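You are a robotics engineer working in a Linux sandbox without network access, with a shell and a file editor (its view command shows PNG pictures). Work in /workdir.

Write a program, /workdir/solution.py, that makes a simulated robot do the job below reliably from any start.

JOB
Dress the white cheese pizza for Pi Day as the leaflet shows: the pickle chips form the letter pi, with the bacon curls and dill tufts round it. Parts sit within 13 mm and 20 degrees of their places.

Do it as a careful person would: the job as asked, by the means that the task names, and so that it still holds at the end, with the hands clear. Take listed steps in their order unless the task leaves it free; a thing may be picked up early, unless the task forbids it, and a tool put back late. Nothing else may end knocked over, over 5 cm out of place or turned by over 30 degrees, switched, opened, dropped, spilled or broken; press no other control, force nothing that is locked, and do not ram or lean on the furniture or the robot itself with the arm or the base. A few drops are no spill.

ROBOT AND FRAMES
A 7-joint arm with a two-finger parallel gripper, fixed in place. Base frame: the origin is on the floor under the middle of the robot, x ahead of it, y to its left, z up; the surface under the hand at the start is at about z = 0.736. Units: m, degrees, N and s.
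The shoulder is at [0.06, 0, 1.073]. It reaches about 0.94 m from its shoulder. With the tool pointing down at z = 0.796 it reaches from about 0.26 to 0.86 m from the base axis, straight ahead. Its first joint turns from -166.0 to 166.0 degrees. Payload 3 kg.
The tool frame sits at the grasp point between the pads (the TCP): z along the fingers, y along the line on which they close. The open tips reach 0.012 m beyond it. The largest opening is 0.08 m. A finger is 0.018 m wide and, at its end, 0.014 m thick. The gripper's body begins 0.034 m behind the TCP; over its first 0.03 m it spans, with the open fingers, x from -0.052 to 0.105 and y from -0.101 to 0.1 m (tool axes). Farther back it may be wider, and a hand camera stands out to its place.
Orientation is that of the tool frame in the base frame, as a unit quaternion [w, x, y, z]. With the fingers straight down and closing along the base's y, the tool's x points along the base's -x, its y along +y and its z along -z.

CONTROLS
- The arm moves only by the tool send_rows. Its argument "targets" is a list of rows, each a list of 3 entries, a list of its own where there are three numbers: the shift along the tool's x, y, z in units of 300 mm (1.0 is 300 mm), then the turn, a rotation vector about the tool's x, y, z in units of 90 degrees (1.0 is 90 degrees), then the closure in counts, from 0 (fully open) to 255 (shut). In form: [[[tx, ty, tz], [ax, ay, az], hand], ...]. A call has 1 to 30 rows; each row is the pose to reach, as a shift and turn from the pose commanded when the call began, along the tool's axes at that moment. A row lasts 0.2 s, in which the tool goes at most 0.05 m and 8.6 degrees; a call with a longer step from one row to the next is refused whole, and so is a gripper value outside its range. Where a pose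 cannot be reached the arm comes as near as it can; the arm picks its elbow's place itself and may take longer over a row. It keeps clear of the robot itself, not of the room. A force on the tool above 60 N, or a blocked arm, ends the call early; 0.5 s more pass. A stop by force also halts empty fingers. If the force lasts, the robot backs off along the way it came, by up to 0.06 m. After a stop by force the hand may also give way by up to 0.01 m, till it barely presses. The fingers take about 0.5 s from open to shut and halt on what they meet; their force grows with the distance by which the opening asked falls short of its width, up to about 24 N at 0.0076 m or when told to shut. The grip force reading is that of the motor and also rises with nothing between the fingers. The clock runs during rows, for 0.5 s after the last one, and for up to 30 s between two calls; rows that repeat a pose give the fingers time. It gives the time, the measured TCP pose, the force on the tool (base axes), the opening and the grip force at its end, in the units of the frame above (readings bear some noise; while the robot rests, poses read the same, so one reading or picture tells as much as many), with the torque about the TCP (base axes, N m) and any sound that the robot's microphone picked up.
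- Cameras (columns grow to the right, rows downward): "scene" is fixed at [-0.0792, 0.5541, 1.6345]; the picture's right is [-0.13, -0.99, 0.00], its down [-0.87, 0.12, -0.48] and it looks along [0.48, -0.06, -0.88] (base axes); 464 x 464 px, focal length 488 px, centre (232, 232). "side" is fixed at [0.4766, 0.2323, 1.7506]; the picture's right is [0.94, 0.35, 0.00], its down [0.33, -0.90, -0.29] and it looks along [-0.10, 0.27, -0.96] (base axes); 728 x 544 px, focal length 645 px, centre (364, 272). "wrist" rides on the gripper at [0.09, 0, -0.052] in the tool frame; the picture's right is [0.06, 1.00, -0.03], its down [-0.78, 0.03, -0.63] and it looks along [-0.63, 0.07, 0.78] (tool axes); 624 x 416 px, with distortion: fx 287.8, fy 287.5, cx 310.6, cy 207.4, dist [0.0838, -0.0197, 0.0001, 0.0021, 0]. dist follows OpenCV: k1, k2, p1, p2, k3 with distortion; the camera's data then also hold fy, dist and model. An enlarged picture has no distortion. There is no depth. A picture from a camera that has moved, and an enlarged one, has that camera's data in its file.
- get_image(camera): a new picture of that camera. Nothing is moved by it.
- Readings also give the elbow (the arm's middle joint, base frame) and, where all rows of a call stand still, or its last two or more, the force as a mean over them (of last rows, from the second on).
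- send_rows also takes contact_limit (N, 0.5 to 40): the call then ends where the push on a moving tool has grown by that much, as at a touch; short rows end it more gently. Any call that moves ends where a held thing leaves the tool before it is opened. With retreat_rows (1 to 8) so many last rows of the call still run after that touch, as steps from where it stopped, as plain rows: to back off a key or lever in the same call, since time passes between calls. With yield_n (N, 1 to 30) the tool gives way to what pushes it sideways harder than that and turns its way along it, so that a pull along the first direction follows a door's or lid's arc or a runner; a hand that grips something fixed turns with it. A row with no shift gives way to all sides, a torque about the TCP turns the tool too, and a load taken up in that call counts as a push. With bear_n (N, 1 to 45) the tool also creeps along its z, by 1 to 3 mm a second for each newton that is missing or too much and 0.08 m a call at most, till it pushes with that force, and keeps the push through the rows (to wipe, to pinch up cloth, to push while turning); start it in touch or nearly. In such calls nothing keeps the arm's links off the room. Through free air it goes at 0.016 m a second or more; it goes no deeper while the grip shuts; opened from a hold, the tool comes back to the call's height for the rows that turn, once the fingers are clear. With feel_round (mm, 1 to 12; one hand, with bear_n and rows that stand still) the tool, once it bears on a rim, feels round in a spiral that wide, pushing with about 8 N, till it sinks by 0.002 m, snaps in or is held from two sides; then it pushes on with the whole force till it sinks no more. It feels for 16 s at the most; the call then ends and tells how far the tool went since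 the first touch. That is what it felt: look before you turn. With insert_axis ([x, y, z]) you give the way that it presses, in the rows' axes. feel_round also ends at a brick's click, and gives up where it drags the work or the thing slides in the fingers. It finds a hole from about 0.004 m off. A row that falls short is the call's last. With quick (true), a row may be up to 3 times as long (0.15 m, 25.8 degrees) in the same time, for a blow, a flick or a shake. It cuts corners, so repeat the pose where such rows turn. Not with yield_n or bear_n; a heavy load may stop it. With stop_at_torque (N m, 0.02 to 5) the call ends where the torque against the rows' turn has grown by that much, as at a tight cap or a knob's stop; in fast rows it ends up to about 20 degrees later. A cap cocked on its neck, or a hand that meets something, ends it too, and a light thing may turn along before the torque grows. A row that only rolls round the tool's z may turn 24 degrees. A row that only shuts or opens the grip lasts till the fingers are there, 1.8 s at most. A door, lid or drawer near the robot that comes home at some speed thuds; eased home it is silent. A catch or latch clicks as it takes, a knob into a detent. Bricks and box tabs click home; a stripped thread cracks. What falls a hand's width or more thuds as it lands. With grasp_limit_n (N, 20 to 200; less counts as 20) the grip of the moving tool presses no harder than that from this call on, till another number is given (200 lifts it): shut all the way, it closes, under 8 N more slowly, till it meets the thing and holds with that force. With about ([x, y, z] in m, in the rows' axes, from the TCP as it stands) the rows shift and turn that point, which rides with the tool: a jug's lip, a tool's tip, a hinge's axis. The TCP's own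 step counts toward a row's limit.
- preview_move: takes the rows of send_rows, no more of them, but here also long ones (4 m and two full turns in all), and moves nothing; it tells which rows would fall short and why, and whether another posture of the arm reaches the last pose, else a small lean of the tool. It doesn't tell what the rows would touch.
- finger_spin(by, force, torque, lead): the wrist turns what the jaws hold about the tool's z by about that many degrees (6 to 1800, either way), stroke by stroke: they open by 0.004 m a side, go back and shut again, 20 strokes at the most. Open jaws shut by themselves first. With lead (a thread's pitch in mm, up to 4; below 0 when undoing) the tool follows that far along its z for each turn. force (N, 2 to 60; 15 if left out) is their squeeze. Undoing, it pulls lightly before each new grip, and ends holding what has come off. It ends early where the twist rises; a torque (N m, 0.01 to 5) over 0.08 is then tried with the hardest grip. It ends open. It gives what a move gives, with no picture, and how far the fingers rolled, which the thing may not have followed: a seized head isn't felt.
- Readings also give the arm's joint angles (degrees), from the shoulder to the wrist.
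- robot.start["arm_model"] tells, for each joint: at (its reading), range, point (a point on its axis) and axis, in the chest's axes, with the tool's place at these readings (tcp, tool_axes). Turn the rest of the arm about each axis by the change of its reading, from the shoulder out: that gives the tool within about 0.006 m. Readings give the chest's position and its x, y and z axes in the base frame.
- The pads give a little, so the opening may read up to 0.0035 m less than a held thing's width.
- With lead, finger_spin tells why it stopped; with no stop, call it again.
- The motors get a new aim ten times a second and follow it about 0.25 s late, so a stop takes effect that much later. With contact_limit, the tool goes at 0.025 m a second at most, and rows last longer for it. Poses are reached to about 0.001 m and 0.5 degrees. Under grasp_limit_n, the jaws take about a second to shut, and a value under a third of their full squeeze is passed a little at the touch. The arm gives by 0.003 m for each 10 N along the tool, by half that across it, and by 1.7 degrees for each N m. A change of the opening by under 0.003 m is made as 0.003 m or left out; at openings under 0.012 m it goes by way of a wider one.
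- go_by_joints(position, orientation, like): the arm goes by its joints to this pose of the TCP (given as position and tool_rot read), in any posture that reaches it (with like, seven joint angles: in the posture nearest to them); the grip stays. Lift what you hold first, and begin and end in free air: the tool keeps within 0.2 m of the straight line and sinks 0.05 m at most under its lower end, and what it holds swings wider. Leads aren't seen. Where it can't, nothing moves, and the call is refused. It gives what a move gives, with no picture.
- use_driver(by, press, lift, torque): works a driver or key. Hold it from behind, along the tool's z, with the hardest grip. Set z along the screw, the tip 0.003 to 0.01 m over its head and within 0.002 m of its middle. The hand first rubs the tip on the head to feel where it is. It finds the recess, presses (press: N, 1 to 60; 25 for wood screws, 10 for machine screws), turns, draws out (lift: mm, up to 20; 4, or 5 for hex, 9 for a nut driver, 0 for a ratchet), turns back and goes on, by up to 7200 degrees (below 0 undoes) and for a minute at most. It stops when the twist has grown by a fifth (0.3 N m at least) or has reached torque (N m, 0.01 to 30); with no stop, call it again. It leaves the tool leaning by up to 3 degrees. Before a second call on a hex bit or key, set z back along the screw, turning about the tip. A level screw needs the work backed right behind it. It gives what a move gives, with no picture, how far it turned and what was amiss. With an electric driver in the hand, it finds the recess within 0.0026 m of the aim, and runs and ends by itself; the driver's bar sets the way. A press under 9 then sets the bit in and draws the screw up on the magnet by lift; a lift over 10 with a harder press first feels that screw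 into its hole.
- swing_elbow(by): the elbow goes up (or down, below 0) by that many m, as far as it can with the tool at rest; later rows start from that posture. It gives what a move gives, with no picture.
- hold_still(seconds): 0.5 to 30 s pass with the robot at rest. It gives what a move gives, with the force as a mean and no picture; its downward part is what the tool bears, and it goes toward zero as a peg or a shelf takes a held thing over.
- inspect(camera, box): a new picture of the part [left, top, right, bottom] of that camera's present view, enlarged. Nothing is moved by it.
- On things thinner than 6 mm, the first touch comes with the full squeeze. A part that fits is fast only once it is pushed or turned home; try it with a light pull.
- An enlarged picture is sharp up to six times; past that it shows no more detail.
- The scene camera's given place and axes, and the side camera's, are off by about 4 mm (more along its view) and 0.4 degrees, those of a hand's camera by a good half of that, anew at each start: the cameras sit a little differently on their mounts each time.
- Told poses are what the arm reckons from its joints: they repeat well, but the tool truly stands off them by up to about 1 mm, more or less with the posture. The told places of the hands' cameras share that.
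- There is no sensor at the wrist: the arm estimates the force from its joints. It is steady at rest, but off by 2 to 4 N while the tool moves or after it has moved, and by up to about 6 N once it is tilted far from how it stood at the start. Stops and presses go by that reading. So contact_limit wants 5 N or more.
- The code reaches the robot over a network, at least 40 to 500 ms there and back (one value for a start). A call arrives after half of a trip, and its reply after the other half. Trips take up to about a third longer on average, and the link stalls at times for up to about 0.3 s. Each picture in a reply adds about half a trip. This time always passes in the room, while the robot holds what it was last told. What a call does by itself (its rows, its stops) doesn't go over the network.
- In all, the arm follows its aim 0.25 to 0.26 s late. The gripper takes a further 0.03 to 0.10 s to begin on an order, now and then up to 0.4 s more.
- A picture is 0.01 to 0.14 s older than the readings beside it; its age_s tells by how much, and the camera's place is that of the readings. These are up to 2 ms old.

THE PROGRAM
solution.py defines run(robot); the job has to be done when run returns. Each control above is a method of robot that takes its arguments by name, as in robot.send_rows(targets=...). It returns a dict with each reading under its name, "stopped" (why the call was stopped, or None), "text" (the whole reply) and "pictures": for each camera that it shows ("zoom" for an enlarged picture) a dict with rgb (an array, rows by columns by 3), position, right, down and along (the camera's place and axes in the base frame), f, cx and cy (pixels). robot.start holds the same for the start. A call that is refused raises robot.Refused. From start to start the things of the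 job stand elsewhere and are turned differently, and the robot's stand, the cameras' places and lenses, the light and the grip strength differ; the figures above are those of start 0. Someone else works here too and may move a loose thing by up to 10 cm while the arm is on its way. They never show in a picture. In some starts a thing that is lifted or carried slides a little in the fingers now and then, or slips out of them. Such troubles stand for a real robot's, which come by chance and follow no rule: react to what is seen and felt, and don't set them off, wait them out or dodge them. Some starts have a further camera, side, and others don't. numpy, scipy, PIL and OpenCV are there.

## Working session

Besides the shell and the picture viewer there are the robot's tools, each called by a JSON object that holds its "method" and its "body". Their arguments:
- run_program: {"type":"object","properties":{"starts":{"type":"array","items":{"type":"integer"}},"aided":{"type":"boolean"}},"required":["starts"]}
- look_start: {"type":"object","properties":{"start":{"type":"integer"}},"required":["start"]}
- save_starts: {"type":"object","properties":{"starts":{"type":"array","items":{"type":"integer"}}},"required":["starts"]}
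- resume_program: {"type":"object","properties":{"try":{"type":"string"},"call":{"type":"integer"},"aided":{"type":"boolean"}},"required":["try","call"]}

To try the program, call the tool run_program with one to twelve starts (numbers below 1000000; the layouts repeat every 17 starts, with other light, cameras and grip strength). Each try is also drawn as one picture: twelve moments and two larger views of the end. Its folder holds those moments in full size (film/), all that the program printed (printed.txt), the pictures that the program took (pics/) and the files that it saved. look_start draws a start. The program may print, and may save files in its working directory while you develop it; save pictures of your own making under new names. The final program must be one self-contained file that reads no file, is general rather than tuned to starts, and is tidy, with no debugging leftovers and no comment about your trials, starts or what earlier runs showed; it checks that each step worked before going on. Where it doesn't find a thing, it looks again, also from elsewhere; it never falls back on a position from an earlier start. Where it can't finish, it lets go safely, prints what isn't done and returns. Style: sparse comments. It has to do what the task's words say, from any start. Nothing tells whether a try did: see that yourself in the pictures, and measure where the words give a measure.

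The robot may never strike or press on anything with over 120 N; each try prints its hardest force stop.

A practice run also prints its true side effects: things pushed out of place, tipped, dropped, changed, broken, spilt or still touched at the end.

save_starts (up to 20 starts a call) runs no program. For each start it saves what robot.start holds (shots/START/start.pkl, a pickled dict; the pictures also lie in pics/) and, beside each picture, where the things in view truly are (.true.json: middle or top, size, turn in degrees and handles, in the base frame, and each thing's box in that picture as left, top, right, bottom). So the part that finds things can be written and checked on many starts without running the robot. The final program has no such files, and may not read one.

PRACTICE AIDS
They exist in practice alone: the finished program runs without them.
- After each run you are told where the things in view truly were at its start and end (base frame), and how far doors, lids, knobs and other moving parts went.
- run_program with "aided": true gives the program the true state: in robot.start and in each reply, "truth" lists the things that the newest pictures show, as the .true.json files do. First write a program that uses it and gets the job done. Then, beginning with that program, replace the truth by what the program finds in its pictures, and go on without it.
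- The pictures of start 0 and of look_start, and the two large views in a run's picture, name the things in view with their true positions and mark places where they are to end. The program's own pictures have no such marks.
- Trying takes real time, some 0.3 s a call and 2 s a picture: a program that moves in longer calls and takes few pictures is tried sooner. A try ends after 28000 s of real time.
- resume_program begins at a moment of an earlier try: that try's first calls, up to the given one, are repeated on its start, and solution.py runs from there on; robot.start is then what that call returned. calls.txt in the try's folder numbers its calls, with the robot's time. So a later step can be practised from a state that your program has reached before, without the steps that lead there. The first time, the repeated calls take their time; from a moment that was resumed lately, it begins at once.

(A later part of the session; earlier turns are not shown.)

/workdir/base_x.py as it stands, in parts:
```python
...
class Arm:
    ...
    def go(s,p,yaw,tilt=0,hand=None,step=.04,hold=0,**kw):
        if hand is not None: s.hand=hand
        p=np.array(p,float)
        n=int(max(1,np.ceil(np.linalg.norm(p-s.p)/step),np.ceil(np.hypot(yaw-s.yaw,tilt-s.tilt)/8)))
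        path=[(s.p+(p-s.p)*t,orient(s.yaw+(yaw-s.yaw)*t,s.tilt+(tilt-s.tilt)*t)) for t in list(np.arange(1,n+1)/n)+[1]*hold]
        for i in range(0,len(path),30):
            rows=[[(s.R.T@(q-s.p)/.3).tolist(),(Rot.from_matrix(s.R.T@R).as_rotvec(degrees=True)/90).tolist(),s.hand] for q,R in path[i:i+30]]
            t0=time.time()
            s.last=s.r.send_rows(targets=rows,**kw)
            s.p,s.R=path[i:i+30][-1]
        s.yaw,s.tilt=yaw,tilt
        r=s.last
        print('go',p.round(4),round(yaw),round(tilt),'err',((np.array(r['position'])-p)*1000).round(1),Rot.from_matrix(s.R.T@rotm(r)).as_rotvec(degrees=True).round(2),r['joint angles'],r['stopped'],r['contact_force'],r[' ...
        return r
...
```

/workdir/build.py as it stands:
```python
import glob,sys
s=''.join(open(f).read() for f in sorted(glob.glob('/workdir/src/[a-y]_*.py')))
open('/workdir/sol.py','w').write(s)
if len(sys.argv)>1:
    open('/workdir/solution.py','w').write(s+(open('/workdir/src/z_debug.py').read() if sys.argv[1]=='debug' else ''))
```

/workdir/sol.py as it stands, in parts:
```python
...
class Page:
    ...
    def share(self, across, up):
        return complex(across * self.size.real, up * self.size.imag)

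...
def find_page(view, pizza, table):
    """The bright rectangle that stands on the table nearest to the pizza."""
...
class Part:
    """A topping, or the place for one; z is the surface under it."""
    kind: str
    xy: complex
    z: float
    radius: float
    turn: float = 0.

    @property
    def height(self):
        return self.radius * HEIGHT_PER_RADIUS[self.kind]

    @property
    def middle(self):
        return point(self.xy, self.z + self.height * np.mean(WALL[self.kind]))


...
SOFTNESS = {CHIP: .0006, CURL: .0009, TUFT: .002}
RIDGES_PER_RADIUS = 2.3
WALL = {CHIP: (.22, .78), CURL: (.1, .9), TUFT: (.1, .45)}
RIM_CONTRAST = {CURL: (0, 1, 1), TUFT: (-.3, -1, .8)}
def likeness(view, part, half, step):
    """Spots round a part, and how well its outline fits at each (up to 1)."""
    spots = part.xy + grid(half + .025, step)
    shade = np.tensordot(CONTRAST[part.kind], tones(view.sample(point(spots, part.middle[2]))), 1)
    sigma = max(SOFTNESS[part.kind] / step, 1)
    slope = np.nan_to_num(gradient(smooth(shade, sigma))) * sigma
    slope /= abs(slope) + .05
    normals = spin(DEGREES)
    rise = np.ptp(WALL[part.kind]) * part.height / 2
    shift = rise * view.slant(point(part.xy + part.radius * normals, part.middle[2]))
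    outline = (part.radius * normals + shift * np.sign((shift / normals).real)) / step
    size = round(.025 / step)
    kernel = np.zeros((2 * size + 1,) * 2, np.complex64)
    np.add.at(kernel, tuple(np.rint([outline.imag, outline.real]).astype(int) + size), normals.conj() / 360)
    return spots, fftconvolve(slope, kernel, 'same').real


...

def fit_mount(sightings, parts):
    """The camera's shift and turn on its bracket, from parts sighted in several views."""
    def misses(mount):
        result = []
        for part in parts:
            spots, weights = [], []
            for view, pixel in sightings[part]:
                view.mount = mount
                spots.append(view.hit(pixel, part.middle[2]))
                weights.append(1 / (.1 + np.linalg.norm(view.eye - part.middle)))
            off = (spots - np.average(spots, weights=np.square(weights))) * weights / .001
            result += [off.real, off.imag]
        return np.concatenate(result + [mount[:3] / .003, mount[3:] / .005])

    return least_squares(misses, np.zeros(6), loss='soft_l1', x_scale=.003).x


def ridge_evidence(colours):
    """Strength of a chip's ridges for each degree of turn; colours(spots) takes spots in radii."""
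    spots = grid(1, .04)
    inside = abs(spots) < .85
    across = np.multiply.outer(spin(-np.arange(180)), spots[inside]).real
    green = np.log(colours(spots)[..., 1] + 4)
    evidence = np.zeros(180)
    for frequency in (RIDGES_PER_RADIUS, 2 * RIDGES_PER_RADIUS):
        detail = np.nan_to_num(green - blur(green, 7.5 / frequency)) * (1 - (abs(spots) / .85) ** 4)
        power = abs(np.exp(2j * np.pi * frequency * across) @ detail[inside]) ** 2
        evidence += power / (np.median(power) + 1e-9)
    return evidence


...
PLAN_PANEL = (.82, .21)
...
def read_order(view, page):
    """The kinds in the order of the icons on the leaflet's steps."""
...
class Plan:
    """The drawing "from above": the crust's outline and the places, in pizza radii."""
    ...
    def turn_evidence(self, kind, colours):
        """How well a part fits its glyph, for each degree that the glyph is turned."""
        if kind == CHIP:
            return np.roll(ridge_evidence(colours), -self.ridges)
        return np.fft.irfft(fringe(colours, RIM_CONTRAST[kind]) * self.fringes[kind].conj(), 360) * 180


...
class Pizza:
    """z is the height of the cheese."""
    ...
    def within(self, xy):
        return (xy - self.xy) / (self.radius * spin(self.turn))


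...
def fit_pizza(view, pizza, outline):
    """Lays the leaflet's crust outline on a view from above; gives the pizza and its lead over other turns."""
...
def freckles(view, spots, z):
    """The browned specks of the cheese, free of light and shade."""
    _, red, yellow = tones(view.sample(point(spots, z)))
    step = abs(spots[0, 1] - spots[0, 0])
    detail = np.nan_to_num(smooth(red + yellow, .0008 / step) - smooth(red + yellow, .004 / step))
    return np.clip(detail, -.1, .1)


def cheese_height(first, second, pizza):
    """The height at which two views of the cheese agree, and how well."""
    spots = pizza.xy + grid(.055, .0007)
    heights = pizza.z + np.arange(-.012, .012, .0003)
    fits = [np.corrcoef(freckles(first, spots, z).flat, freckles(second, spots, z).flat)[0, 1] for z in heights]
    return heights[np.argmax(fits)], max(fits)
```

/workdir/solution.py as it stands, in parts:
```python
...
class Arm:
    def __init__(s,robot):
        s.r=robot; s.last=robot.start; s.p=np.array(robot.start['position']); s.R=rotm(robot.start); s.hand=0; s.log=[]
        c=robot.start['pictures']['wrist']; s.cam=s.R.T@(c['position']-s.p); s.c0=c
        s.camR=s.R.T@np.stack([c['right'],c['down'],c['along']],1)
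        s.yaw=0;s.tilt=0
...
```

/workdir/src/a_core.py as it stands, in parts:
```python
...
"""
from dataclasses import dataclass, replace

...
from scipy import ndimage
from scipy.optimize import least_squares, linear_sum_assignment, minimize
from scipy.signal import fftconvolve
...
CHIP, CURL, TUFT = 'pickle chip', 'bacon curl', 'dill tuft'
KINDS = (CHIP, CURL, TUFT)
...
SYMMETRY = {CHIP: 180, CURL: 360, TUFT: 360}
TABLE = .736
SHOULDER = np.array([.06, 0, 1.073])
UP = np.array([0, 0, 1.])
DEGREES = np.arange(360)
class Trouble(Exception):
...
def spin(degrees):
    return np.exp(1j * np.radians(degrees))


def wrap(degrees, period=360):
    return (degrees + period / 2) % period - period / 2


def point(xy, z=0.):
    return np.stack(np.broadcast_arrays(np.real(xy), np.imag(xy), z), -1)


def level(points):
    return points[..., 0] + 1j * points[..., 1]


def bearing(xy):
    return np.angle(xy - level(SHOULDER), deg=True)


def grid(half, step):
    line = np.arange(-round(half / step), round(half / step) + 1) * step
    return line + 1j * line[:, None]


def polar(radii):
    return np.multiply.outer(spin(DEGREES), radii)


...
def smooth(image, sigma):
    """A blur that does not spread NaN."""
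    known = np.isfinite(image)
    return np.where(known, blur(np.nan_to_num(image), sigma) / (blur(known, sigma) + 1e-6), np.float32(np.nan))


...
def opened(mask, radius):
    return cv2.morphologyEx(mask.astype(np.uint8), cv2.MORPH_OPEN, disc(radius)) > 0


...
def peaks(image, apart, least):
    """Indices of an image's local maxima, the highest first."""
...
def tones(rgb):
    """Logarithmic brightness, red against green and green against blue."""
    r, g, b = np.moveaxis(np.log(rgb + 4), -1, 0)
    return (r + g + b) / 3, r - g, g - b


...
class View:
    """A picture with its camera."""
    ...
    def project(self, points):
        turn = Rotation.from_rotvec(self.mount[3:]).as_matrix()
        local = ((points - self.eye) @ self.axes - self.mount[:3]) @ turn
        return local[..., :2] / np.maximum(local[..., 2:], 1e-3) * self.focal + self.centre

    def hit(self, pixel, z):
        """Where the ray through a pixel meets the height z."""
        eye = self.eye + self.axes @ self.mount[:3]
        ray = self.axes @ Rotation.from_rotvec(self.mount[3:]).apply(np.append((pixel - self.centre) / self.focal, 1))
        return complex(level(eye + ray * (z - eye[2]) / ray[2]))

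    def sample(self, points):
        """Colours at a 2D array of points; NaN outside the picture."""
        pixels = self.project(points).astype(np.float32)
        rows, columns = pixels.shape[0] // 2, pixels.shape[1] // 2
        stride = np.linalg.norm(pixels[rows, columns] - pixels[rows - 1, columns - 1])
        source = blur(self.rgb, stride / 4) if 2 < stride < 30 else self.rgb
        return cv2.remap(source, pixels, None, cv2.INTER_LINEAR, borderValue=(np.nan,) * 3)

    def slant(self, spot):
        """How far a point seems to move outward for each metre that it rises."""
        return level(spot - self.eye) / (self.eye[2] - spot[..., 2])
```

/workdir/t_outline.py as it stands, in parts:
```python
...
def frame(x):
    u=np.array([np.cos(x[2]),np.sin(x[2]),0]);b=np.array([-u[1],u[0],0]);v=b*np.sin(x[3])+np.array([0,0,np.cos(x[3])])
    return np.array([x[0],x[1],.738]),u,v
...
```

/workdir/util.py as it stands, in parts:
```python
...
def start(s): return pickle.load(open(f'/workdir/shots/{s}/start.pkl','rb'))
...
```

```bash
cd /workdir && python - <<'E'
s=open('/workdir/src/e_pizza.py').read()
s=s.replace(".conj() / 360\n",".conj()\n    # Only the crust's waves count, so that the plate's round rim does not.\n    pattern *= 1 - np.exp(-(wrap(DEGREES)[:, None] / 4) ** 2)\n")
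open('/workdir/src/e_pizza.py','w').write(s)
s=open('/workdir/src/c_parts.py').read()
a=s.index("def fit_mount");b=s.index("def ridge_evidence")
s=s[:a]+'''def fit_mount(views, parts, reach, slack):
    """Sets the camera's offset on its bracket, and the parts' places, so that all views agree."""
    mount = views[0].mount
    sightings = {}
    for part in parts:
        found = [(view, *locate(view, part, reach)) for view in views]
        pixels = [(view, view.project(seen.middle)) for view, seen, fit in found if fit > SURE]
        if len(pixels) > 2:
            sightings[part] = pixels
    if len(sightings) < len(parts) / 2:
        return False

    def misses(values):
        mount[:] = values[:6]
        result = [values / np.repeat([.004, .005, slack], [3, 3, 1])]
        for part, pixels in sightings.items():
            spots = np.array([view.hit(pixel, part.middle[2] + values[6]) for view, pixel in pixels])
            weights = np.array([1000 / (view.eye[2] - part.z + .1) for view, _ in pixels])
            part.xy = np.average(spots, weights=weights ** 2)
            result.append(((spots - part.xy) * weights).view(float))
        return np.concatenate(result)

    values = least_squares(misses, np.append(mount, 0), loss='soft_l1', x_scale=.003).x
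    agreed = np.median(abs(misses(values))) < 5
    for part in parts:
        part.z += values[6]
    return agreed


'''+s[b:]
s=s.replace("RIDGES_PER_RADIUS = 2.3","RIDGES_PER_RADIUS = 2.3\nSURE, LIKELY = .55, .4").replace("    turn: float = 0.\n","    turn: float = None\n")
s+='''

def complexion(view, part):
    """Logarithmic colours of a part's core, rim and near side."""
    spots = grid(1, .1)
    top = view.sample(point(part.xy + part.radius * spots, part.z + .7 * part.height))
    near = -np.sign(view.slant(part.middle)) * spin(40 * spots.real)
    side = view.sample(point(part.xy + .9 * part.radius * near, part.z + part.height * (.45 + .15 * spots.imag)))
    return np.log(4 + np.array([top[abs(spots) < .35].mean(0), top[abs(abs(spots) - .55) < .15].mean(0), side.mean((0, 1))]))


def kind_by_colour(colours, white):
    red, green, _ = colours[:2].mean(0) - np.log(4 + white)
    return CURL if red - green > .27 else CHIP if red > -.65 else TUFT


@dataclass
class Board:
    xy: complex
    size: complex
    turn: float
    white: np.ndarray

    def depth(self, xy):
        """How far spots lie inside the edge."""
        local = (xy - self.xy) * spin(-self.turn)
        return np.minimum(self.size.real / 2 - abs(local.real), self.size.imag / 2 - abs(local.imag))


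def find_boards(view, centre, z):
    """White rectangles that lie flat within reach, each with how well it fills its frame."""
    step = .002
    spots = centre + grid(.36, step)
    rgb = view.sample(point(spots, z))
    _, red, yellow = tones(rgb)
    warmth = smooth(red + yellow, .7)
    for threshold in np.arange(0, .7, .04):
        mask = opened(warmth < threshold, 2).astype(np.uint8)
        for contour in cv2.findContours(mask, cv2.RETR_EXTERNAL, cv2.CHAIN_APPROX_SIMPLE)[0]:
            middle, size, turn = cv2.minAreaRect(contour)
            board = Board(spots[0, 0] + step * complex(*middle), step * complex(*size), turn, None)
            if min(size) * step < .07 or max(size) * step > .34 or abs(board.xy - level(SHOULDER)) > .9:
                continue
            fill = cv2.contourArea(contour) / np.prod(size)
            if fill > .84:
                yield fill, replace(board, white=np.nanmedian(rgb[board.depth(spots) > 0], 0))
'''
open('/workdir/src/c_parts.py','w').write(s)
E
cat > src/f_arm.py <<'E'


FINGER_REACH, FINGER_HALF_WIDTH, FINGER_THICKNESS = .012, .009, .015
HAND = np.array([(x, side * y, z) for x, y in ((-.052, 0), (-.052, .04), (-.042, .07), (-.032, .101), (0, .101),
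                                               (.032, .101), (.07, .07), (.105, .045), (.105, 0))
                 for side in (-1, 1) for z in (-.034, -.065, -.095)])


def pose(xy, z, yaw, tilt=0.):
    """At a yaw equal to the bearing the camera is on the robot's side, and a tilt leans the fingers away from it."""
    return np.array([xy.real, xy.imag, z, yaw, tilt])


def attitude(yaw, tilt):
    return Rotation.from_euler('ZY', [yaw, 180 - tilt], degrees=True).as_matrix()


def hand_points(at):
    return at[:3] + HAND @ attitude(*at[3:]).T


def reach_left(at):
    """How much further the arm could stretch."""
    axis = attitude(*at[3:])[:, 2]
    wrist = at[:3] - .207 * axis - SHOULDER
    return .709 - np.hypot(wrist @ axis, np.linalg.norm(np.cross(wrist, axis)) - .088)


def closure(width):
    return int(np.clip(round(255 * (1 - width / .08)), 0, 255))


class Arm:
    def __init__(self, robot):
        self.robot = robot
        self.hand = 0
        self.page = None
        self.mount = np.zeros(6)
        self.note(robot.start)
        self.camera = View(robot.start['pictures']['wrist'])
        self.camera_place = (self.camera.eye - self.pose[:3]) @ self.axes
        self.camera_axes = self.axes.T @ self.camera.axes

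    def note(self, reply):
        self.reply = reply
        self.axes = Rotation.from_quat(np.roll(reply['tool_rot'], -1)).as_matrix()
        position = np.array(reply['position'], float)
        yaw, pitch, _ = Rotation.from_matrix(self.axes @ attitude(0, 0)).as_euler('ZYX', degrees=True)
        about = bearing(level(position)) - reply['joint angles'][6]
        self.pose = np.append(position, [about + wrap(yaw - about), -pitch])

    def room(self, at):
        """What is left of the arm's reach and of the distance to the leaflet."""
        return min(reach_left(at), self.page.distance(hand_points(at)).min() - .012 if self.page else 1)

    def is_at(self, goal):
        return np.linalg.norm((self.pose - goal)[:3]) < .004 and np.linalg.norm((self.pose - goal)[3:]) < 2.5

    def route(self, goals, step):
        def line(a, b, length):
            count = max(np.linalg.norm((b - a)[:3]) / length, np.linalg.norm((b - a)[3:]) / 8, 1)
            return list(np.linspace(a, b, int(np.ceil(count)) + 1)[1:])

        path = [self.pose]
        for goal in goals:
            for at in line(path[-1], goal, step)[:-1]:
                for _ in range(20):
                    if at[2] < TABLE + .055 or self.room(at) > -.004:
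                        break
                    at[:3] -= point(.003 * spin(bearing(level(at))))
                path += line(path[-1], at, .048)
            path += line(path[-1], goal, .048)
        return path[1:] + path[-1:]

    def send(self, steps, **options):
        """Runs (pose, closure) steps; False if the robot ended them early."""
        for first in range(0, len(steps), 30):
            batch = steps[first:first + 30]
            rows = [[((at - self.pose)[:3] @ self.axes / .3).tolist(),
                     (Rotation.from_matrix(self.axes.T @ attitude(*at[3:])).as_rotvec(degrees=True) / 90).tolist(), hand]
                    for at, hand in batch]
            self.note(self.robot.send_rows(targets=rows, **options))
            if self.reply['stopped'] or not self.is_at(batch[-1][0]):
                return False
        return True

    def go(self, *goals, step=.04):
        for goal in goals:
            for _ in range(5):
                if self.send([(at, self.hand) for at in self.route([goal], step)]):
                    break
                if np.linalg.norm(self.reply['contact_force']) > 25:
                    raise Trouble('the hand met something')
            if not self.is_at(goal):
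                raise Trouble('the arm did not get where it had to')

    def swing(self, goal):
        """Goes by joints into the posture with the elbow on top; for high poses only."""
        side = float(bearing(level(goal)))
        quaternion = np.roll(Rotation.from_matrix(attitude(*goal[3:])).as_quat(), 1)
        try:
            self.note(self.robot.go_by_joints(position=goal[:3].tolist(), orientation=quaternion.tolist(),
                                              like=[side, 0, 0, 120, 0, 60, side - float(goal[3])]))
        except self.robot.Refused:
            pass
        self.go(goal)

    def rise(self, z):
        if self.pose[2] < z - .005:
            self.go(self.pose + np.append(self.axes[:, 2] * (z - self.pose[2]) / self.axes[2, 2], [0, 0]), step=.012)

    def set_hand(self, hand):
        """Moves the fingers by the smallest strokes that they make."""
        stroke = 10 if hand > self.hand else -10
        stairs = list(range(hand, self.hand + stroke - np.sign(stroke), -stroke))[:4][::-1]
        self.hand = hand
        if not self.send([(self.pose, value) for value in stairs + [hand] * 2]):
            self.send([(self.pose, hand)] * 3)

    def facing(self, target, eye, yaw, off_axis=27):
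        """The pose that has the camera at eye and the target clear of the fingers."""
        sight = target - eye
        tilt = np.degrees(np.arctan2((level(sight) * spin(-yaw)).real, -sight[2])) - off_axis
        return np.append(eye - attitude(yaw, tilt) @ self.camera_place, [yaw, tilt])

    def look(self, points=None):
        """A wrist picture, enlarged to the given points."""
        size = np.array(self.camera.rgb.shape[1::-1])
        low, high = np.zeros(2), size
        if points is not None:
            self.camera.eye = self.pose[:3] + self.axes @ self.camera_place
            self.camera.axes = self.axes @ self.camera_axes
            pixels = self.camera.project(points.reshape(-1, 3))
            low = np.clip(pixels.min(0), 0, size - 40)
            high = np.clip(pixels.max(0), low + 40, size)
        view = View(self.robot.inspect(camera='wrist', box=[int(v) for v in (*low, *high)])['pictures']['zoom'])
        view.mount = self.mount
        return view

    def look_round(self, xy, z, radius):
        return self.look(point(xy + polar(radius), z))

    def touch(self, xy, z):
        """The height of the hard surface near z, felt twice alike."""
        self.hand = 240
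        at = pose(xy, z + FINGER_REACH + .018, self.pose[3])
        self.go(pose(xy, self.pose[2], at[3]))
        felt = [np.inf]
        for _ in range(5):
            self.go(at, step=.02)
            self.send([(at - [0, 0, .0008 * k, 0, 0], self.hand) for k in range(1, 50)], contact_limit=5)
            if not self.reply['stopped']:
                break
            felt.append(self.pose[2] - FINGER_REACH)
            if abs(felt[-1] - felt[-2]) < .0008:
                self.rise(z + .07)
                self.hand = 0
                return np.mean(felt[-2:])
            at[2] = self.pose[2] + .005
        raise Trouble('the board could not be felt')
E
cat > src/g_job.py <<'E'


BOARD_THICKNESS = .009
CRUST_HEIGHT = .016
FLAT_CHEESE = .74
INK_LINE = .0042
TIP_GAP = .0015
HOVER = .06
SPREAD = {CHIP: 1.045, CURL: 1, TUFT: 1}
WIDTH_PER_RADIUS = {CHIP: 2, CURL: 2.1, TUFT: 1.83}
SQUEEZE = .0023
TILTS = (0, -7, 7, -13, 13, -18, -23, -28, -33)
CLOSE_ENOUGH, TURNED_ENOUGH = .009, 14


def grasp_pose(part, yaw, tilt):
    lean = spin(abs(tilt))
    return pose(part.xy, part.z + TIP_GAP + FINGER_REACH * lean.real + FINGER_HALF_WIDTH * lean.imag, yaw, tilt)


def finger_room(part, yaw, tilt, others):
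    """The gap between other parts and fingers that just touch this one."""
    room = .02
    for other in others:
        local = (other.xy - part.xy) * spin(-yaw)
        along = abs(local.real) - FINGER_HALF_WIDTH - other.height * abs(np.radians(tilt))
        across = abs(abs(local.imag) - part.radius - FINGER_THICKNESS / 2) - FINGER_THICKNESS / 2
        room = min(room, np.hypot(max(along, 0), max(across, 0)) - other.radius)
    return room


class Job:
    def __init__(self, robot):
        self.robot = robot
        self.arm = Arm(robot)
        self.board_z = TABLE + BOARD_THICKNESS
        self.pizza = self.plan = self.cheese = self.held = None
        self.steps, self.parts, self.boards, self.foreign = [], [], [], []
        self.looks = {}
        self.squeeze = dict.fromkeys(KINDS, SQUEEZE)

    # Getting to know the table

    def stand_back(self, xy, back, above, side=0, z=None):
        """Looks at a spot from a slant, so that the hand's shadow falls short of it."""
        target = point(xy, self.board_z if z is None else z)
        yaw = bearing(xy) + side
        goal = self.arm.facing(target, target + point(-back * spin(yaw), above), yaw)
        self.arm.go(goal)
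        if abs(self.arm.reply['joint angles'][2]) > 30 and not side:
            self.arm.swing(goal)

    def find_pizza(self):
        z = self.board_z + .02
        xy, score = find_pizza(View(self.robot.start['pictures']['scene']), z)
        self.arm.rise(TABLE + .25)
        sides = [bearing(xy)] * (score > .3) + [45, 0, 90, -45, -90]
        for side in sides:
            self.arm.swing(pose(level(SHOULDER) + .4 * spin(side), TABLE + .48, side, 9))
            xy, score = find_pizza(self.arm.look(), z)
            if score < .43:
                xy, score = find_pizza(View(self.robot.get_image(camera='scene')['pictures']['scene']), z)
            if score >= .43:
                return Pizza(xy, z)
        raise Trouble('the pizza was not found')

    def read_leaflet(self):
        problem = Trouble('the leaflet was not found')
        for side, back in ((0, .4), (-20, .42), (20, .42), (0, .52)):
            behind = self.pizza.xy + .25 * spin(bearing(self.pizza.xy))
            self.stand_back(behind, back, .6 * back, side, self.pizza.z + .085)
            view = self.arm.look()
            page = find_page(view, self.pizza.xy, self.board_z - BOARD_THICKNESS)
            if page is None:
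                continue
            self.arm.page = page
            try:
                self.plan = Plan(self.arm.look(page.at(page.share(*PLAN_PANEL) + polar(page.size.real / 5.5))), page)
                return view
            except Trouble as trouble:
                problem = trouble
        raise problem

    def measure_pizza(self):
        """Finds the pizza's place and turn from above; what lies on it moves along."""
        old = self.pizza
        for side in (90, 135, -80):
            target, out = point(self.pizza.xy, old.z), bearing(self.pizza.xy)
            eye = point(level(SHOULDER) + min(abs(level(target - SHOULDER)) - .03, .66) * spin(out), old.z + .52)
            self.arm.go(self.arm.facing(target, eye, out + side))
            xy, score = find_pizza(self.arm.look(), old.z)
            self.pizza = replace(old, xy=xy if abs(xy - old.xy) < .15 else old.xy)
            view = self.arm.look_round(self.pizza.xy, old.z, .19)
            new, lead = fit_pizza(view, self.pizza, self.plan.outline)
            if lead > 1.35:
                self.pizza = new
                for part in self.parts:
                    if abs(old.within(part.xy)) < 1:
                        part.xy = new.at(old.within(part.xy))
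                        part.turn = None if part.turn is None else part.turn + new.turn - old.turn
                return view
        raise Trouble("the pizza's outline did not match the leaflet's")

    def measure_cheese(self):
        for angle in (45, 30):
            views = []
            for side in (angle, -angle):
                self.stand_back(self.pizza.xy, .27, .3, side, self.pizza.z)
                views.append(self.arm.look_round(self.pizza.xy, self.pizza.z, .135))
            z, fit = cheese_height(*views, self.pizza)
            if fit > .5:
                self.pizza.z = z
                return
        raise Trouble('the height of the cheese could not be measured')

    def radius(self, kind):
        return self.pizza.radius * (np.mean([p.radius for p in self.plan.places if p.kind == kind]) - INK_LINE)

    def count(self, kind):
        return sum(place.kind == kind for place in self.plan.places)

    def on_board(self, xy):
        return any(board.depth(xy) > 0 for board in self.boards)

    def surface(self, xy):
        if abs(self.pizza.within(xy)) < 1:
            return self.pizza.z
        return self.board_z - (0 if self.on_board(xy) else BOARD_THICKNESS)

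    def sight(self, view, centre, kind):
        """All that looks like a part of this kind in a view, as (part, fit, colours)."""
        model = Part(kind, centre, self.board_z, self.radius(kind))
        spots, fits = likeness(view, model, .24, .0012)
        white = np.mean([board.white for board in self.boards], 0)
        for peak in peaks(fits, 8, .3)[:60]:
            part = replace(model, xy=spots[peak])
            part.z = self.surface(part.xy - view.slant(part.middle) * .01)
            part.xy -= view.slant(part.middle) * (part.z - model.z)
            part, fit = locate(view, part, .003)
            colours = complexion(view, part)
            if fit > LIKELY and np.isfinite(colours).all() and kind_by_colour(colours, white) == kind:
                yield part, fit, colours

    def survey(self):
        """Finds the boards and every part; parts that still lie as they did keep what is known of them."""
        self.arm.hand = 0
        known, found = self.parts, []
        for side in (0, 25, -25):
            self.stand_back(self.pizza.xy, .36, .5, side, self.pizza.z)
            centres = self.pizza.xy + np.array([0, -.03 + .34j, -.03 - .34j]) * spin(bearing(self.pizza.xy))
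            views = [self.arm.look_round(centre, self.board_z, .23) for centre in centres]
            if not side:
                self.boards = []
                self.cheese = views[0], replace(self.pizza)
            boards = [item for view, centre in zip(views, centres) for item in find_boards(view, centre, self.board_z)]
            for _, board in sorted(boards, key=lambda item: -item[0] * abs(item[1].size) ** .1):
                if not self.on_board(board.xy):
                    self.boards.append(board)
            for kind in KINDS if self.boards else ():
                seen = [item for view, centre in zip(views, centres) for item in self.sight(view, centre, kind)]
                self.choose(kind, seen, found)
            if len(found) == len(self.plan.places):
                break
        self.parts = [next((p for p in known if p.kind == new.kind and abs(p.xy - new.xy) < .005), new) for new in found]

    def choose(self, kind, seen, found):
        """Adds the sightings that are this job's parts to found; look-alikes are noted and left alone."""
        served = [colours for part, fit, colours in seen if fit > SURE and self.on_board(part.xy)]
        if kind not in self.looks:
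            if not served:
                return
            self.looks[kind] = np.median(served, 0)

        def doubt(sighting):
            part, fit, colours = sighting
            difference = colours - self.looks[kind]
            unlike = abs(difference - .7 * difference.mean()).mean()
            if self.on_board(part.xy) or abs(self.pizza.within(part.xy)) < FLAT_CHEESE:
                return unlike - fit
            return 2 * unlike - fit + .1 + any(abs(part.xy - xy) < .012 for xy in self.foreign)

        for sighting in sorted(seen, key=doubt):
            part = sighting[0]
            if any(abs(part.xy - other.xy) < 1.3 * part.radius for other in found):
                continue
            if sum(other.kind == kind for other in found) == self.count(kind):
                self.foreign += [part.xy] * (part.z < self.board_z)
            elif doubt(sighting) < -.2:
                found.append(part)

    def calibrate(self):
        """Learns how the camera sits, from chips seen at four turns of the hand, and the boards' height by touch."""
        for _ in range(3):
            self.survey()
            chips = [part for part in self.parts if part.kind == CHIP and self.on_board(part.xy)]
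            if len(chips) < 3:
                continue
            middle = np.mean([chip.xy for chip in chips])
            self.stand_back(middle, .27, .3)
            views = [self.arm.look_round(middle, self.board_z, .16)]
            stand = level(SHOULDER) + min(abs(middle - level(SHOULDER)) - .02, .74) * spin(bearing(middle))
            for side in (-90, 0, 170, 90):
                self.arm.go(pose(stand, self.board_z + .11, bearing(stand) + side))
                views.append(self.arm.look_round(stand, self.board_z, .11))
            if fit_mount(views, chips, .021, .01) and fit_mount(views, chips, .004, .01):
                spot = next(self.free_spots(None, .021), None)
                if spot is None:
                    raise Trouble('there is no free spot on the boards')
                self.board_z = self.arm.touch(spot, chips[0].z)
                for chip in chips:
                    chip.z = self.board_z
                if fit_mount(views, chips, .012, 1e-5) and fit_mount(views, chips, .004, 1e-5):
                    for chip in chips:
                        chip.turn = self.turn_of(chip, views)
                    self.parts = chips
                    return
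            self.arm.mount[:] = 0
            self.parts = []
        raise Trouble('the pickle chips were not found on a board')

    def prepare(self):
        self.pizza = self.find_pizza()
        leaflet = self.read_leaflet()
        order = read_order(leaflet, self.arm.page)
        self.measure_pizza()
        self.calibrate()
        self.arm.page = find_page(leaflet, self.pizza.xy, self.board_z - BOARD_THICKNESS) or self.arm.page
        self.pizza.z = self.board_z + .02
        self.measure_cheese()
        self.measure_pizza()
        self.survey()
        # Within a step, the place that leaves the fingers most room comes last.
        left = {drawn: self.place(drawn, SPREAD[drawn.kind]) for drawn in self.plan.places}

        def freedom(drawn):
            others = [place for key, place in left.items() if key is not drawn]
            return order.index(drawn.kind), sum(finger_room(left[drawn], yaw, 0, others) > .004 for yaw in range(0, 180, 5))

        while left:
            self.steps.insert(0, max(left, key=freedom))
            del left[self.steps[0]]

    # Looking at single parts

    def turn_of(self, part, views):
        """The part's turn against its glyph on the leaflet, or None if that is unclear."""
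        evidence = np.zeros(SYMMETRY[part.kind])
        z = part.z + part.height * (.5 if part.kind == TUFT else .9)
        for view in views:
            seen, fit = locate(view, part, .004)
            if fit > LIKELY:
                evidence += self.plan.turn_evidence(part.kind, lambda spots: view.sample(point(seen.xy + part.radius * spots, z)))
        turn = evidence.argmax()
        rival = evidence[abs(wrap(np.arange(len(evidence)) - turn, len(evidence))) > 15].max()
        return float(turn) if evidence.max() > 1.15 * rival > 0 else None

    def examine(self, part):
        """Measures a part from above; False if it is not there."""
        self.arm.hand = 0
        views = []
        if part.kind == CHIP:
            for side in (0, 45):
                self.stand_back(part.xy, .24, .27, side)
                views.append(self.arm.look_round(part.xy, part.z, .04))
        poses = [self.arm.facing(part.middle, part.middle + .17 * UP, bearing(part.xy) + side, 14) for side in (45, 90, 135, 175)]
        poses.sort(key=lambda at: (-min(self.arm.room(at), .015), abs(at[3] - self.arm.pose[3])))
        for at in poses[:2]:
            self.arm.go(at)
            views.append(self.arm.look_round(part.xy, part.z, .036))
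            seen, fit = locate(views[-1], part, .014)
            if fit < LIKELY:
                return False
            part.xy = seen.xy
            part.turn = self.turn_of(part, views)
            if part.turn is not None:
                break
        return True

    def pizza_stayed(self, view, xy):
        """Whether the cheese round a spot still lies as it did."""
        before, pizza = self.cheese
        step = .0008
        wide = freckles(before, pizza.at(self.pizza.within(xy + grid(.048, step))), pizza.z)
        spots = xy + grid(.04, step)
        bare = abs(self.pizza.within(spots)) < FLAT_CHEESE
        for part in self.parts:
            bare &= abs(spots - part.xy - view.slant(part.middle) * part.height / 2) > part.radius + .008
        fit = cv2.matchTemplate(wide, freckles(view, spots, pizza.z) * bare, cv2.TM_CCORR)
        return abs(grid(.008, step).flat[fit.argmax()]) < .0045

    # Planning

    def place(self, drawn, spread=1):
        return Part(drawn.kind, self.pizza.at(drawn.xy * spread), self.pizza.z, self.radius(drawn.kind), self.pizza.turn)

    def occupant(self, drawn):
        """The part that sits well on a place, if any."""
        place = self.place(drawn)
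        for part in self.parts:
            if (part.kind == place.kind and abs(part.xy - place.xy) < CLOSE_ENOUGH and part.turn is not None
                    and abs(wrap(part.turn - place.turn, SYMMETRY[part.kind])) < TURNED_ENOUGH
                    and self.gap(part.xy, part) > part.radius - .002):
                return part
        return None

    def gap(self, xy, but):
        return np.min([abs(xy - other.xy) - other.radius for other in self.parts if other is not but] + [1 + 0 * abs(xy)], 0)

    def free_spots(self, part, needed):
        """Clear spots on the boards within easy reach, the best first."""
        for board in sorted(self.boards, key=lambda b: abs(b.xy - level(self.arm.pose))):
            spots = board.xy + grid(.2, .002)
            room = np.minimum(self.gap(spots, part), board.depth(spots) + .003)
            distance = abs(spots - level(SHOULDER))
            merit = np.where((room > needed) & (abs(distance - .62) < .15), np.minimum(room, .036) - .01 * distance, 0)
            yield from (spots[peak] for peak in peaks(merit, 15, 0)[:3])

    def grasp_cost(self, part, yaw, tilt, moved):
        """How awkward it is to have the fingers round a part like this; infinite where they cannot be."""
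        at = grasp_pose(part, yaw, tilt)
        side = yaw - bearing(part.xy)
        if not -92 <= side <= 185 or self.arm.room(at) < 0:
            return np.inf
        body = hand_points(at)
        ground = np.where(abs(self.pizza.within(level(body))) < 1.05, self.pizza.z + CRUST_HEIGHT, self.board_z + .015)
        headroom = (body[:, 2] - ground).min()
        room = self.room_for_fingers(part, yaw, tilt, moved)
        if headroom < 0 or room < -.002:
            return np.inf
        return max(1 - room / .008, 0) ** 2 * 10 + max(1 - headroom / .008, 0) + abs(tilt) / 6 + ((side - 45) / 200) ** 2

    def room_for_fingers(self, part, yaw, tilt, moved):
        room = finger_room(part, yaw, tilt, [p for p in self.parts if p is not moved and abs(p.xy - part.xy) < .07])
        corner = FINGER_HALF_WIDTH + 1j * (part.radius + FINGER_THICKNESS)
        reach = abs(part.xy + spin(yaw) * np.array([corner, -corner, corner.conjugate(), -corner.conjugate()]) - self.pizza.xy)
        if abs(self.pizza.within(part.xy)) < 1:
            return min(room, max(FLAT_CHEESE * self.pizza.radius - reach.max() + .003, .1 * (self.pizza.radius - reach.max()) - .001))
        return min(room, reach.min() - self.pizza.radius)

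    def best_way(self, part, goal, tilts):
        """The cheapest (pick yaw, place yaw, tilt); a goal without a turn leaves the wrist as it is."""
        turn = bearing(goal.xy) - bearing(part.xy) if goal.turn is None else goal.turn - part.turn
        period = SYMMETRY[part.kind]
        ways = []
        for tilt in tilts:
            for yaw in bearing(part.xy) + np.arange(-90, 185, 5):
                cost = self.grasp_cost(part, yaw, tilt, part)
                for change in wrap(turn, period) + np.array([-period, 0, period]) if cost < np.inf else ():
                    ways.append((cost + self.grasp_cost(goal, yaw + change, tilt, part) + abs(change) / 200, yaw, yaw + change, tilt))
        return min(ways, default=(np.inf,))

    def aim(self, drawn, part):
        """The place, eased away from neighbours that lie too near."""
        goal = self.place(drawn, SPREAD[drawn.kind])
        for _ in range(3):
            for other in self.parts:
                away = goal.xy - other.xy
                if other is not part:
                    goal.xy += np.sign(away) * np.clip((goal.radius + other.radius + .003 - abs(away)) / 2, 0, .001)
        return goal

    # Handling

    def hover_pose(self, at, z):
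        axis = attitude(*at[3:])[:, 2]
        height = max(z + HOVER, self.pizza.z + CRUST_HEIGHT + .026)
        return at + np.append(axis * (height - at[2]) / axis[2], [0, 0])

    def pick(self, part, yaw, tilt):
        """Takes a part up; False if it is not where it was or stays lying."""
        room = self.room_for_fingers(part, yaw, tilt, part)
        self.arm.hand = wide = closure(2 * part.radius + 2 * np.clip(room - .002, .0025, .006))
        self.arm.go(self.hover_pose(grasp_pose(part, yaw, tilt), part.z))
        seen, fit = locate(self.arm.look_round(part.xy, part.z, .06), part, .012)
        if fit < LIKELY or abs(seen.xy - part.xy) > .006:
            return False
        part.xy = seen.xy
        at = grasp_pose(part, yaw, tilt)
        self.arm.go(at, step=.01)
        self.held = part, at
        self.arm.set_hand(closure(part.radius * WIDTH_PER_RADIUS[part.kind] - self.squeeze[part.kind]))
        self.arm.go(self.hover_pose(at, part.z), step=.01)
        if locate(self.arm.look_round(part.xy, part.z, .075), part, .006)[1] > max(.75 * fit, LIKELY):
            self.held, self.arm.hand = None, wide
            self.squeeze[part.kind] = min(self.squeeze[part.kind] + .0005, 2 * SQUEEZE)
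            return False
        return True

    def release(self, at, z):
        self.arm.go(at + [0, 0, .006, 0, 0], step=.012)
        self.arm.go(at + [0, 0, .0007, 0, 0], step=.003)
        self.arm.set_hand(self.arm.hand - 22)
        self.held = None
        self.arm.go(self.hover_pose(at, z), step=.01)

    def put_back(self):
        part, at = self.held
        self.arm.go(self.hover_pose(at, part.z))
        self.release(at, part.z)

    def carry(self, part, goal, way):
        """Moves a part; False if anything was not as expected."""
        _, pick_yaw, place_yaw, tilt = way
        if not self.pick(part, pick_yaw, tilt):
            return False
        at = grasp_pose(goal, place_yaw, tilt)
        self.arm.go(self.hover_pose(at, goal.z))
        view = self.arm.look_round(goal.xy, goal.z, .075)
        if not self.on_board(goal.xy) and not self.pizza_stayed(view, goal.xy):
            self.put_back()
            return False
        self.release(at, goal.z)
        seen, fit = locate(self.arm.look_round(goal.xy, goal.z, .06), goal, .012)
        if fit < LIKELY:
            self.parts.remove(part)
            return False
        kept = part.turn is not None and abs(seen.xy - goal.xy) < .006
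        part.xy, part.z, part.turn = seen.xy, goal.z, part.turn + place_yaw - pick_yaw if kept else None
        return True

    def set_aside(self, part):
        """Brings a part to a clear spot on a board, where it can be taken from any side."""
        for spot in self.free_spots(part, part.radius + .008):
            goal = replace(part, xy=spot, z=self.board_z, turn=None)
            way = self.best_way(part, goal, TILTS)
            if way[0] < np.inf:
                return self.carry(part, goal, way)
        return False

    def advance(self, drawn):
        """One move toward filling a place; False if the table needs a fresh look."""
        place = self.place(drawn, SPREAD[drawn.kind])
        seated = [self.occupant(step) for step in self.steps]
        loose = [part for part in self.parts if part not in seated]
        strays = [part for part in loose if abs(self.pizza.within(part.xy)) < 1]
        choices = strays or [part for part in loose if part.kind == drawn.kind]
        if not choices:
            return False
        part = min(choices, key=lambda p: abs(p.xy - (place.xy if strays else level(SHOULDER))))
        if part.turn is None and not self.examine(part):
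            return False
        if part.kind == drawn.kind and part.turn is not None:
            goal = self.aim(drawn, part)
            way = self.best_way(part, goal, TILTS[:1] if reach_left(grasp_pose(goal, 0, 0)) > 0 else TILTS)
            if way[0] < 6:
                return self.carry(part, goal, way)
        return self.set_aside(part)

    def review(self):
        self.arm.hand = 0
        self.measure_pizza()
        self.survey()

    def missing(self):
        return [drawn for drawn in self.steps if self.occupant(drawn) is None]

    def dress(self):
        for _ in range(3):
            for drawn in self.steps:
                for _ in range(6):
                    if self.occupant(drawn):
                        break
                    if not self.advance(drawn):
                        self.review()
            self.review()
            if not self.missing():
                return
        raise Trouble('some parts could not be put right')

    def let_go(self):
        with suppress(Trouble, self.robot.Refused):
            self.arm.rise(self.board_z + .07)
            if self.held:
                self.put_back()
            self.arm.rise(self.board_z + .15)


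def run(robot):
    job = Job(robot)
    try:
        job.prepare()
        job.dress()
        print('The pizza is dressed.')
    except (Trouble, robot.Refused) as trouble:
        job.let_go()
        kinds = [drawn.kind for drawn in job.missing()]
        left = ', '.join(f'{kinds.count(kind)} x {kind}' for kind in KINDS if kind in kinds)
        print(f'Stopped, as {trouble}. Not done: {left or ("the last check" if job.steps else "all toppings")}.')
E
sed -i 's/^from dataclasses import dataclass, replace/from contextlib import suppress\nfrom dataclasses import dataclass, replace/; s/, linear_sum_assignment, minimize/, linear_sum_assignment/' src/a_core.py
cat > src/z_debug.py <<'E'


# ---- development wrapper ----
import pickle, sys, time, traceback
_run = run
_LOG = []
_F = open('trace.txt', 'w')
def _fmt(v):
    if isinstance(v, Part): return f"<{v.kind.split()[1]} {v.xy.real:.4f},{v.xy.imag:.4f} z{v.z:.4f} t{None if v.turn is None else round(float(v.turn))}>"
    if isinstance(v, Pizza): return f"<pizza {v.xy.real:.4f},{v.xy.imag:.4f} z{v.z:.4f} R{v.radius:.4f} t{v.turn}>"
    if isinstance(v, View): return f"V{getattr(v, 'n', '')}"
    if isinstance(v, (tuple, list)): return '(' + ' '.join(map(_fmt, v[:5])) + ')'
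    if isinstance(v, (float, complex, np.number, np.ndarray)): return np.array2string(np.round(v, 4), suppress_small=True)
    if isinstance(v, (Job, Arm)): return ''
    return str(v)[:40]
def _say(*a): print(*a, file=_F, flush=True)
def _trace(owner, name, enter=False):
    f = getattr(owner, name)
    def g(*a, **k):
        s = ' '.join(map(_fmt, a))
        if enter: _say(f"> {name} {s} @{a[0].arm.reply['clock']:.0f}s")
        r = f(*a, **k)
        _say(f'  {name} {"" if enter else s} -> {_fmt(r)}' + (f' {_fmt(a[0].pizza)}' if name.startswith('measure') else '') + (f' parts {[sum(p.kind == q for p in a[0].parts) for q in KINDS]} unknown {sum(p.turn is None for p in a[0].parts)} boards {len(a[0].boards)} mount {_fmt(a[0].arm.mount)}' if name == 'survey' else ''))
        return r
    setattr(owner, name, g)
for _n in ('carry', 'set_aside', 'examine', 'review', 'put_back'): _trace(Job, _n, True)
for _n in ('find_pizza', 'measure_pizza', 'measure_cheese', 'survey', 'pick', 'pizza_stayed', 'in_hand', 'is_free', 'spot_is_free'):
    if hasattr(Job, _n): _trace(Job, _n)
_trace(Arm, 'touch')
_look = Arm.look
def _look2(self, points=None):
    v = _look(self, points); v.n = len(_LOG)
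    fr = sys._getframe(1)
    while fr.f_code.co_name.startswith('look'): fr = fr.f_back
    loc = {k: dict(vars(x)) for k, x in fr.f_locals.items() if isinstance(x, Part)}
    _LOG.append(dict(where=fr.f_code.co_name, rgb=v.rgb.astype(np.uint8), eye=v.eye, axes=v.axes, focal=v.focal, centre=v.centre, pose=self.pose, hand=self.hand, loc=loc, truth=self.robot.truth, held=bool(_JOB[0].held), width=self.reply['width'], force=self.reply['grip_force']))
    return v
Arm.look = _look2
_locate = locate
def locate(view, part, reach):
    r = _locate(view, part, reach); w = sys._getframe(1).f_code.co_name
    if w not in ('sight', 'fit_mount', 'turn_of'): _say(f'    locate[{w}] V{view.n} fit {r[1]:.2f} off {(r[0].xy - part.xy) * 1e3:.1f}')
    return r
_JOB = []
_init = Job.__init__
def _init2(self, robot):
    _JOB.append(self); _init(self, robot)
Job.__init__ = _init2
class _Robot:
    def __init__(self, robot):
        self.r = robot; self.start = robot.start; self.Refused = robot.Refused; self.truth = None; self.n = 0
    def __getattr__(self, name):
        def call(**k):
            self.n += 1
            try: r = getattr(self.r, name)(**k)
            except self.Refused as e:
                _say('    REFUSED', name, e); raise
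            if 'truth' in r and r.get('pictures'): self.truth = r['truth']
            if name in ('send_rows', 'go_by_joints'):
                who = sys._getframe(2).f_code.co_name
                odd = [l for l in r['text'].split('\n') if l.split(':')[0] not in ('clock', 'position', 'tool_rot', 'contact_force', 'mean force', 'torque', 'width', 'grip_force', 'joint angles', 'elbow', 'chest position', 'chest axes', "joints allow a turn about the tool's z of")]
                if r['stopped'] or odd or who == 'set_hand' or name != 'send_rows' or np.linalg.norm(r['contact_force']) > 8:
                    _say(f"    #{self.n} {who} w{r['width']*1e3:.1f}/{80*(1-_JOB[0].arm.hand/255):.1f} f{r['grip_force']} F{np.round(r['contact_force'])} q{np.round(r['joint angles']).astype(int)}", 'ODD' * bool(odd), str(odd)[:150] * bool(odd))
            return r
        return call
def run(robot):
    t0 = time.time()
    try: _run(_Robot(robot))
    finally:
        j = _JOB[0]
        end = dict(mount=j.arm.mount, board_z=j.board_z, pizza=vars(j.pizza), parts=[vars(p) for p in j.parts], places=[vars(j.place(d)) for d in j.steps], boards=[vars(b) for b in j.boards])
        if 'truth' in robot.start: end['truth'] = robot.get_image(camera='scene')['truth']; end['truth0'] = robot.start['truth']
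        pickle.dump((_LOG, end), open('log.pkl', 'wb'))
        _say(f'real {time.time() - t0:.0f}s cpu {time.process_time():.0f}s')
E
python build.py debug; python -c "import ast;ast.parse(open('/workdir/solution.py').read())"; wc -l sol.py
```

```text
1156 sol.py
```

{"method": "run_program", "body": {"starts": [33], "aided": true}}

```text
start 33: the program crashed; ended at 0 s after 0 calls; force stops 0; side effects: none; picture: runs/015_start33/film.png
truly, at the start (base frame, m): pickle chip middle [0.238, 0.563, 0.745], turned -24.0 degrees; pickle chip middle [0.189, 0.588, 0.745], turned -72.0 degrees; pickle chip middle [0.144, 0.614, 0.745], turned 168.0 degrees; pickle chip middle [0.101, 0.641, 0.745], turned -126.0 degrees; pickle chip middle [0.264, 0.61, 0.745], turned 113.0 degrees; pickle chip middle [0.219, 0.634, 0.745], turned -32.0 degrees; pickle chip middle [0.172, 0.66, 0.745], turned -10.0 degrees; pickle chip middle [0.126, 0.69, 0.745], turned 173.0 degrees; pickle chip middle [0.292, 0.656, 0.745], turned -128.0 degrees; pickle chip middle [0.246, 0.682, 0.745], turned 157.0 degrees; pickle chip middle [0.198, 0.706, 0.745], turned -29.0 degrees; pickle chip middle [0.152, 0.734, 0.745], turned -93.0 degrees; pickle chip middle [0.318, 0.701, 0.745], turned -156.0 degrees; bacon curl middle [0.622, 0.307, 0.748], turned 3.0 degrees; bacon curl middle [0.659, 0.348, 0.748], turned -53.0 degrees; bacon curl middle [0.731, 0.418, 0.748], turned 8.0 degrees
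truly, at the end (base frame, m): pickle chip middle [0.238, 0.563, 0.745], turned -24.0 degrees; pickle chip middle [0.189, 0.588, 0.745], turned -72.0 degrees; pickle chip middle [0.144, 0.614, 0.745], turned 168.0 degrees; pickle chip middle [0.101, 0.641, 0.745], turned -126.0 degrees; pickle chip middle [0.264, 0.61, 0.745], turned 113.0 degrees; pickle chip middle [0.219, 0.634, 0.745], turned -32.0 degrees; pickle chip middle [0.172, 0.66, 0.745], turned -10.0 degrees; pickle chip middle [0.126, 0.69, 0.745], turned 173.0 degrees; pickle chip middle [0.292, 0.656, 0.745], turned -128.0 degrees; pickle chip middle [0.246, 0.682, 0.745], turned 157.0 degrees; pickle chip middle [0.198, 0.706, 0.745], turned -29.0 degrees; pickle chip middle [0.152, 0.734, 0.745], turned -93.0 degrees; pickle chip middle [0.318, 0.701, 0.745], turned -156.0 degrees; bacon curl middle [0.622, 0.307, 0.748], turned 3.0 degrees; bacon curl middle [0.659, 0.348, 0.748], turned -53.0 degrees; bacon curl middle [0.731, 0.418, 0.748], turned 8.0 degrees
Traceback (most recent call last):
  File "solution.py", line 1224, in run
    try: _run(_Robot(robot))
         ~~~~^^^^^^^^^^^^^^^
  File "solution.py", line 1149, in run
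    job.prepare()
    ~~~~~~~~~~~^^
  File "solution.py", line 890, in prepare
    self.pizza = self.find_pizza()
                 ~~~~~~~~~~~~~~~^^
  File "solution.py", line 1178, in g
    r = f(*a, **k)
  File "solution.py", line 725, in find_pizza
    sides = [bearing(xy)] * (score > .3) + [45, 0, 90, -45, -90]
            ~~~~~~~~~~~~~~^~~~~~~~~~~~~~
TypeError: can't multiply sequence by non-int of type 'numpy.bool'

During handling of the above exception, another exception occurred:

Traceback (most recent call last):
  File "solution.py", line 1227, in run
    end = dict(mount=j.arm.mount, board_z=j.board_z, pizza=vars(j.pizza), parts=[vars(p) for p in j.parts], places=[vars(j.place(d)) for d in j.steps], boards=[vars(b) for b in j.boards])
                                                           ~~~~^^^^^^^^^
TypeError: vars() argument must have __dict__ attribute
```

```bash
cd /workdir && python - <<'E'
s=open('/workdir/src/g_job.py').read()
s=s.replace('''        sides = [bearing(xy)] * (score > .3) + [45, 0, 90, -45, -90]
        for side in sides:''','''        for side in (bearing(xy) if score > .3 else 0, 45, 90, -45, -90):''')
open('/workdir/src/g_job.py','w').write(s)
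E
python build.py debug
```

```text
(no output)
```

{"method": "run_program", "body": {"starts": [33], "aided": true}}

```text
start 33: the program crashed; ended at 83 s after 44 calls; force stops 0; side effects: none; picture: runs/016_start33/film.png
truly, at the start (base frame, m): pickle chip middle [0.238, 0.563, 0.745], turned -24.0 degrees; pickle chip middle [0.189, 0.588, 0.745], turned -72.0 degrees; pickle chip middle [0.144, 0.614, 0.745], turned 168.0 degrees; pickle chip middle [0.101, 0.641, 0.745], turned -126.0 degrees; pickle chip middle [0.264, 0.61, 0.745], turned 113.0 degrees; pickle chip middle [0.219, 0.634, 0.745], turned -32.0 degrees; pickle chip middle [0.172, 0.66, 0.745], turned -10.0 degrees; pickle chip middle [0.126, 0.69, 0.745], turned 173.0 degrees; pickle chip middle [0.292, 0.656, 0.745], turned -128.0 degrees; pickle chip middle [0.246, 0.682, 0.745], turned 157.0 degrees; pickle chip middle [0.198, 0.706, 0.745], turned -29.0 degrees; pickle chip middle [0.152, 0.734, 0.745], turned -93.0 degrees; pickle chip middle [0.318, 0.701, 0.745], turned -156.0 degrees; bacon curl middle [0.622, 0.307, 0.748], turned 3.0 degrees; bacon curl middle [0.659, 0.348, 0.748], turned -53.0 degrees; bacon curl middle [0.731, 0.418, 0.748], turned 8.0 degrees
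truly, at the end (base frame, m): pickle chip middle [0.238, 0.563, 0.745], turned -24.0 degrees; pickle chip middle [0.189, 0.588, 0.745], turned -72.0 degrees; pickle chip middle [0.144, 0.614, 0.745], turned 168.0 degrees; pickle chip middle [0.101, 0.641, 0.745], turned -126.0 degrees; pickle chip middle [0.264, 0.611, 0.745], turned 113.0 degrees; pickle chip middle [0.219, 0.635, 0.745], turned -32.0 degrees; pickle chip middle [0.172, 0.66, 0.745], turned -10.0 degrees; pickle chip middle [0.126, 0.69, 0.745], turned 173.0 degrees; pickle chip middle [0.292, 0.657, 0.745], turned -128.0 degrees; pickle chip middle [0.247, 0.683, 0.745], turned 157.0 degrees; pickle chip middle [0.199, 0.707, 0.745], turned -29.0 degrees; pickle chip middle [0.152, 0.734, 0.745], turned -93.0 degrees; pickle chip middle [0.318, 0.701, 0.745], turned -156.0 degrees; bacon curl middle [0.622, 0.307, 0.748], turned 3.0 degrees; bacon curl middle [0.659, 0.348, 0.748], turned -53.0 degrees; bacon curl middle [0.731, 0.418, 0.748], turned 8.0 degrees
Traceback (most recent call last):
  File "solution.py", line 1223, in run
    try: _run(_Robot(robot))
         ~~~~^^^^^^^^^^^^^^^
  File "solution.py", line 1148, in run
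    job.prepare()
    ~~~~~~~~~~~^^
  File "solution.py", line 898, in prepare
    self.survey()
    ~~~~~~~~~~~^^
  File "solution.py", line 1177, in g
    r = f(*a, **k)
  File "solution.py", line 828, in survey
    self.choose(kind, seen, found)
    ~~~~~~~~~~~^^^^^^^^^^^^^^^^^^^
  File "solution.py", line 854, in choose
    self.foreign += [part.xy] * (part.z < self.board_z)
                    ~~~~~~~~~~^~~~~~~~~~~~~~~~~~~~~~~~~
TypeError: can't multiply sequence by non-int of type 'numpy.bool'
```

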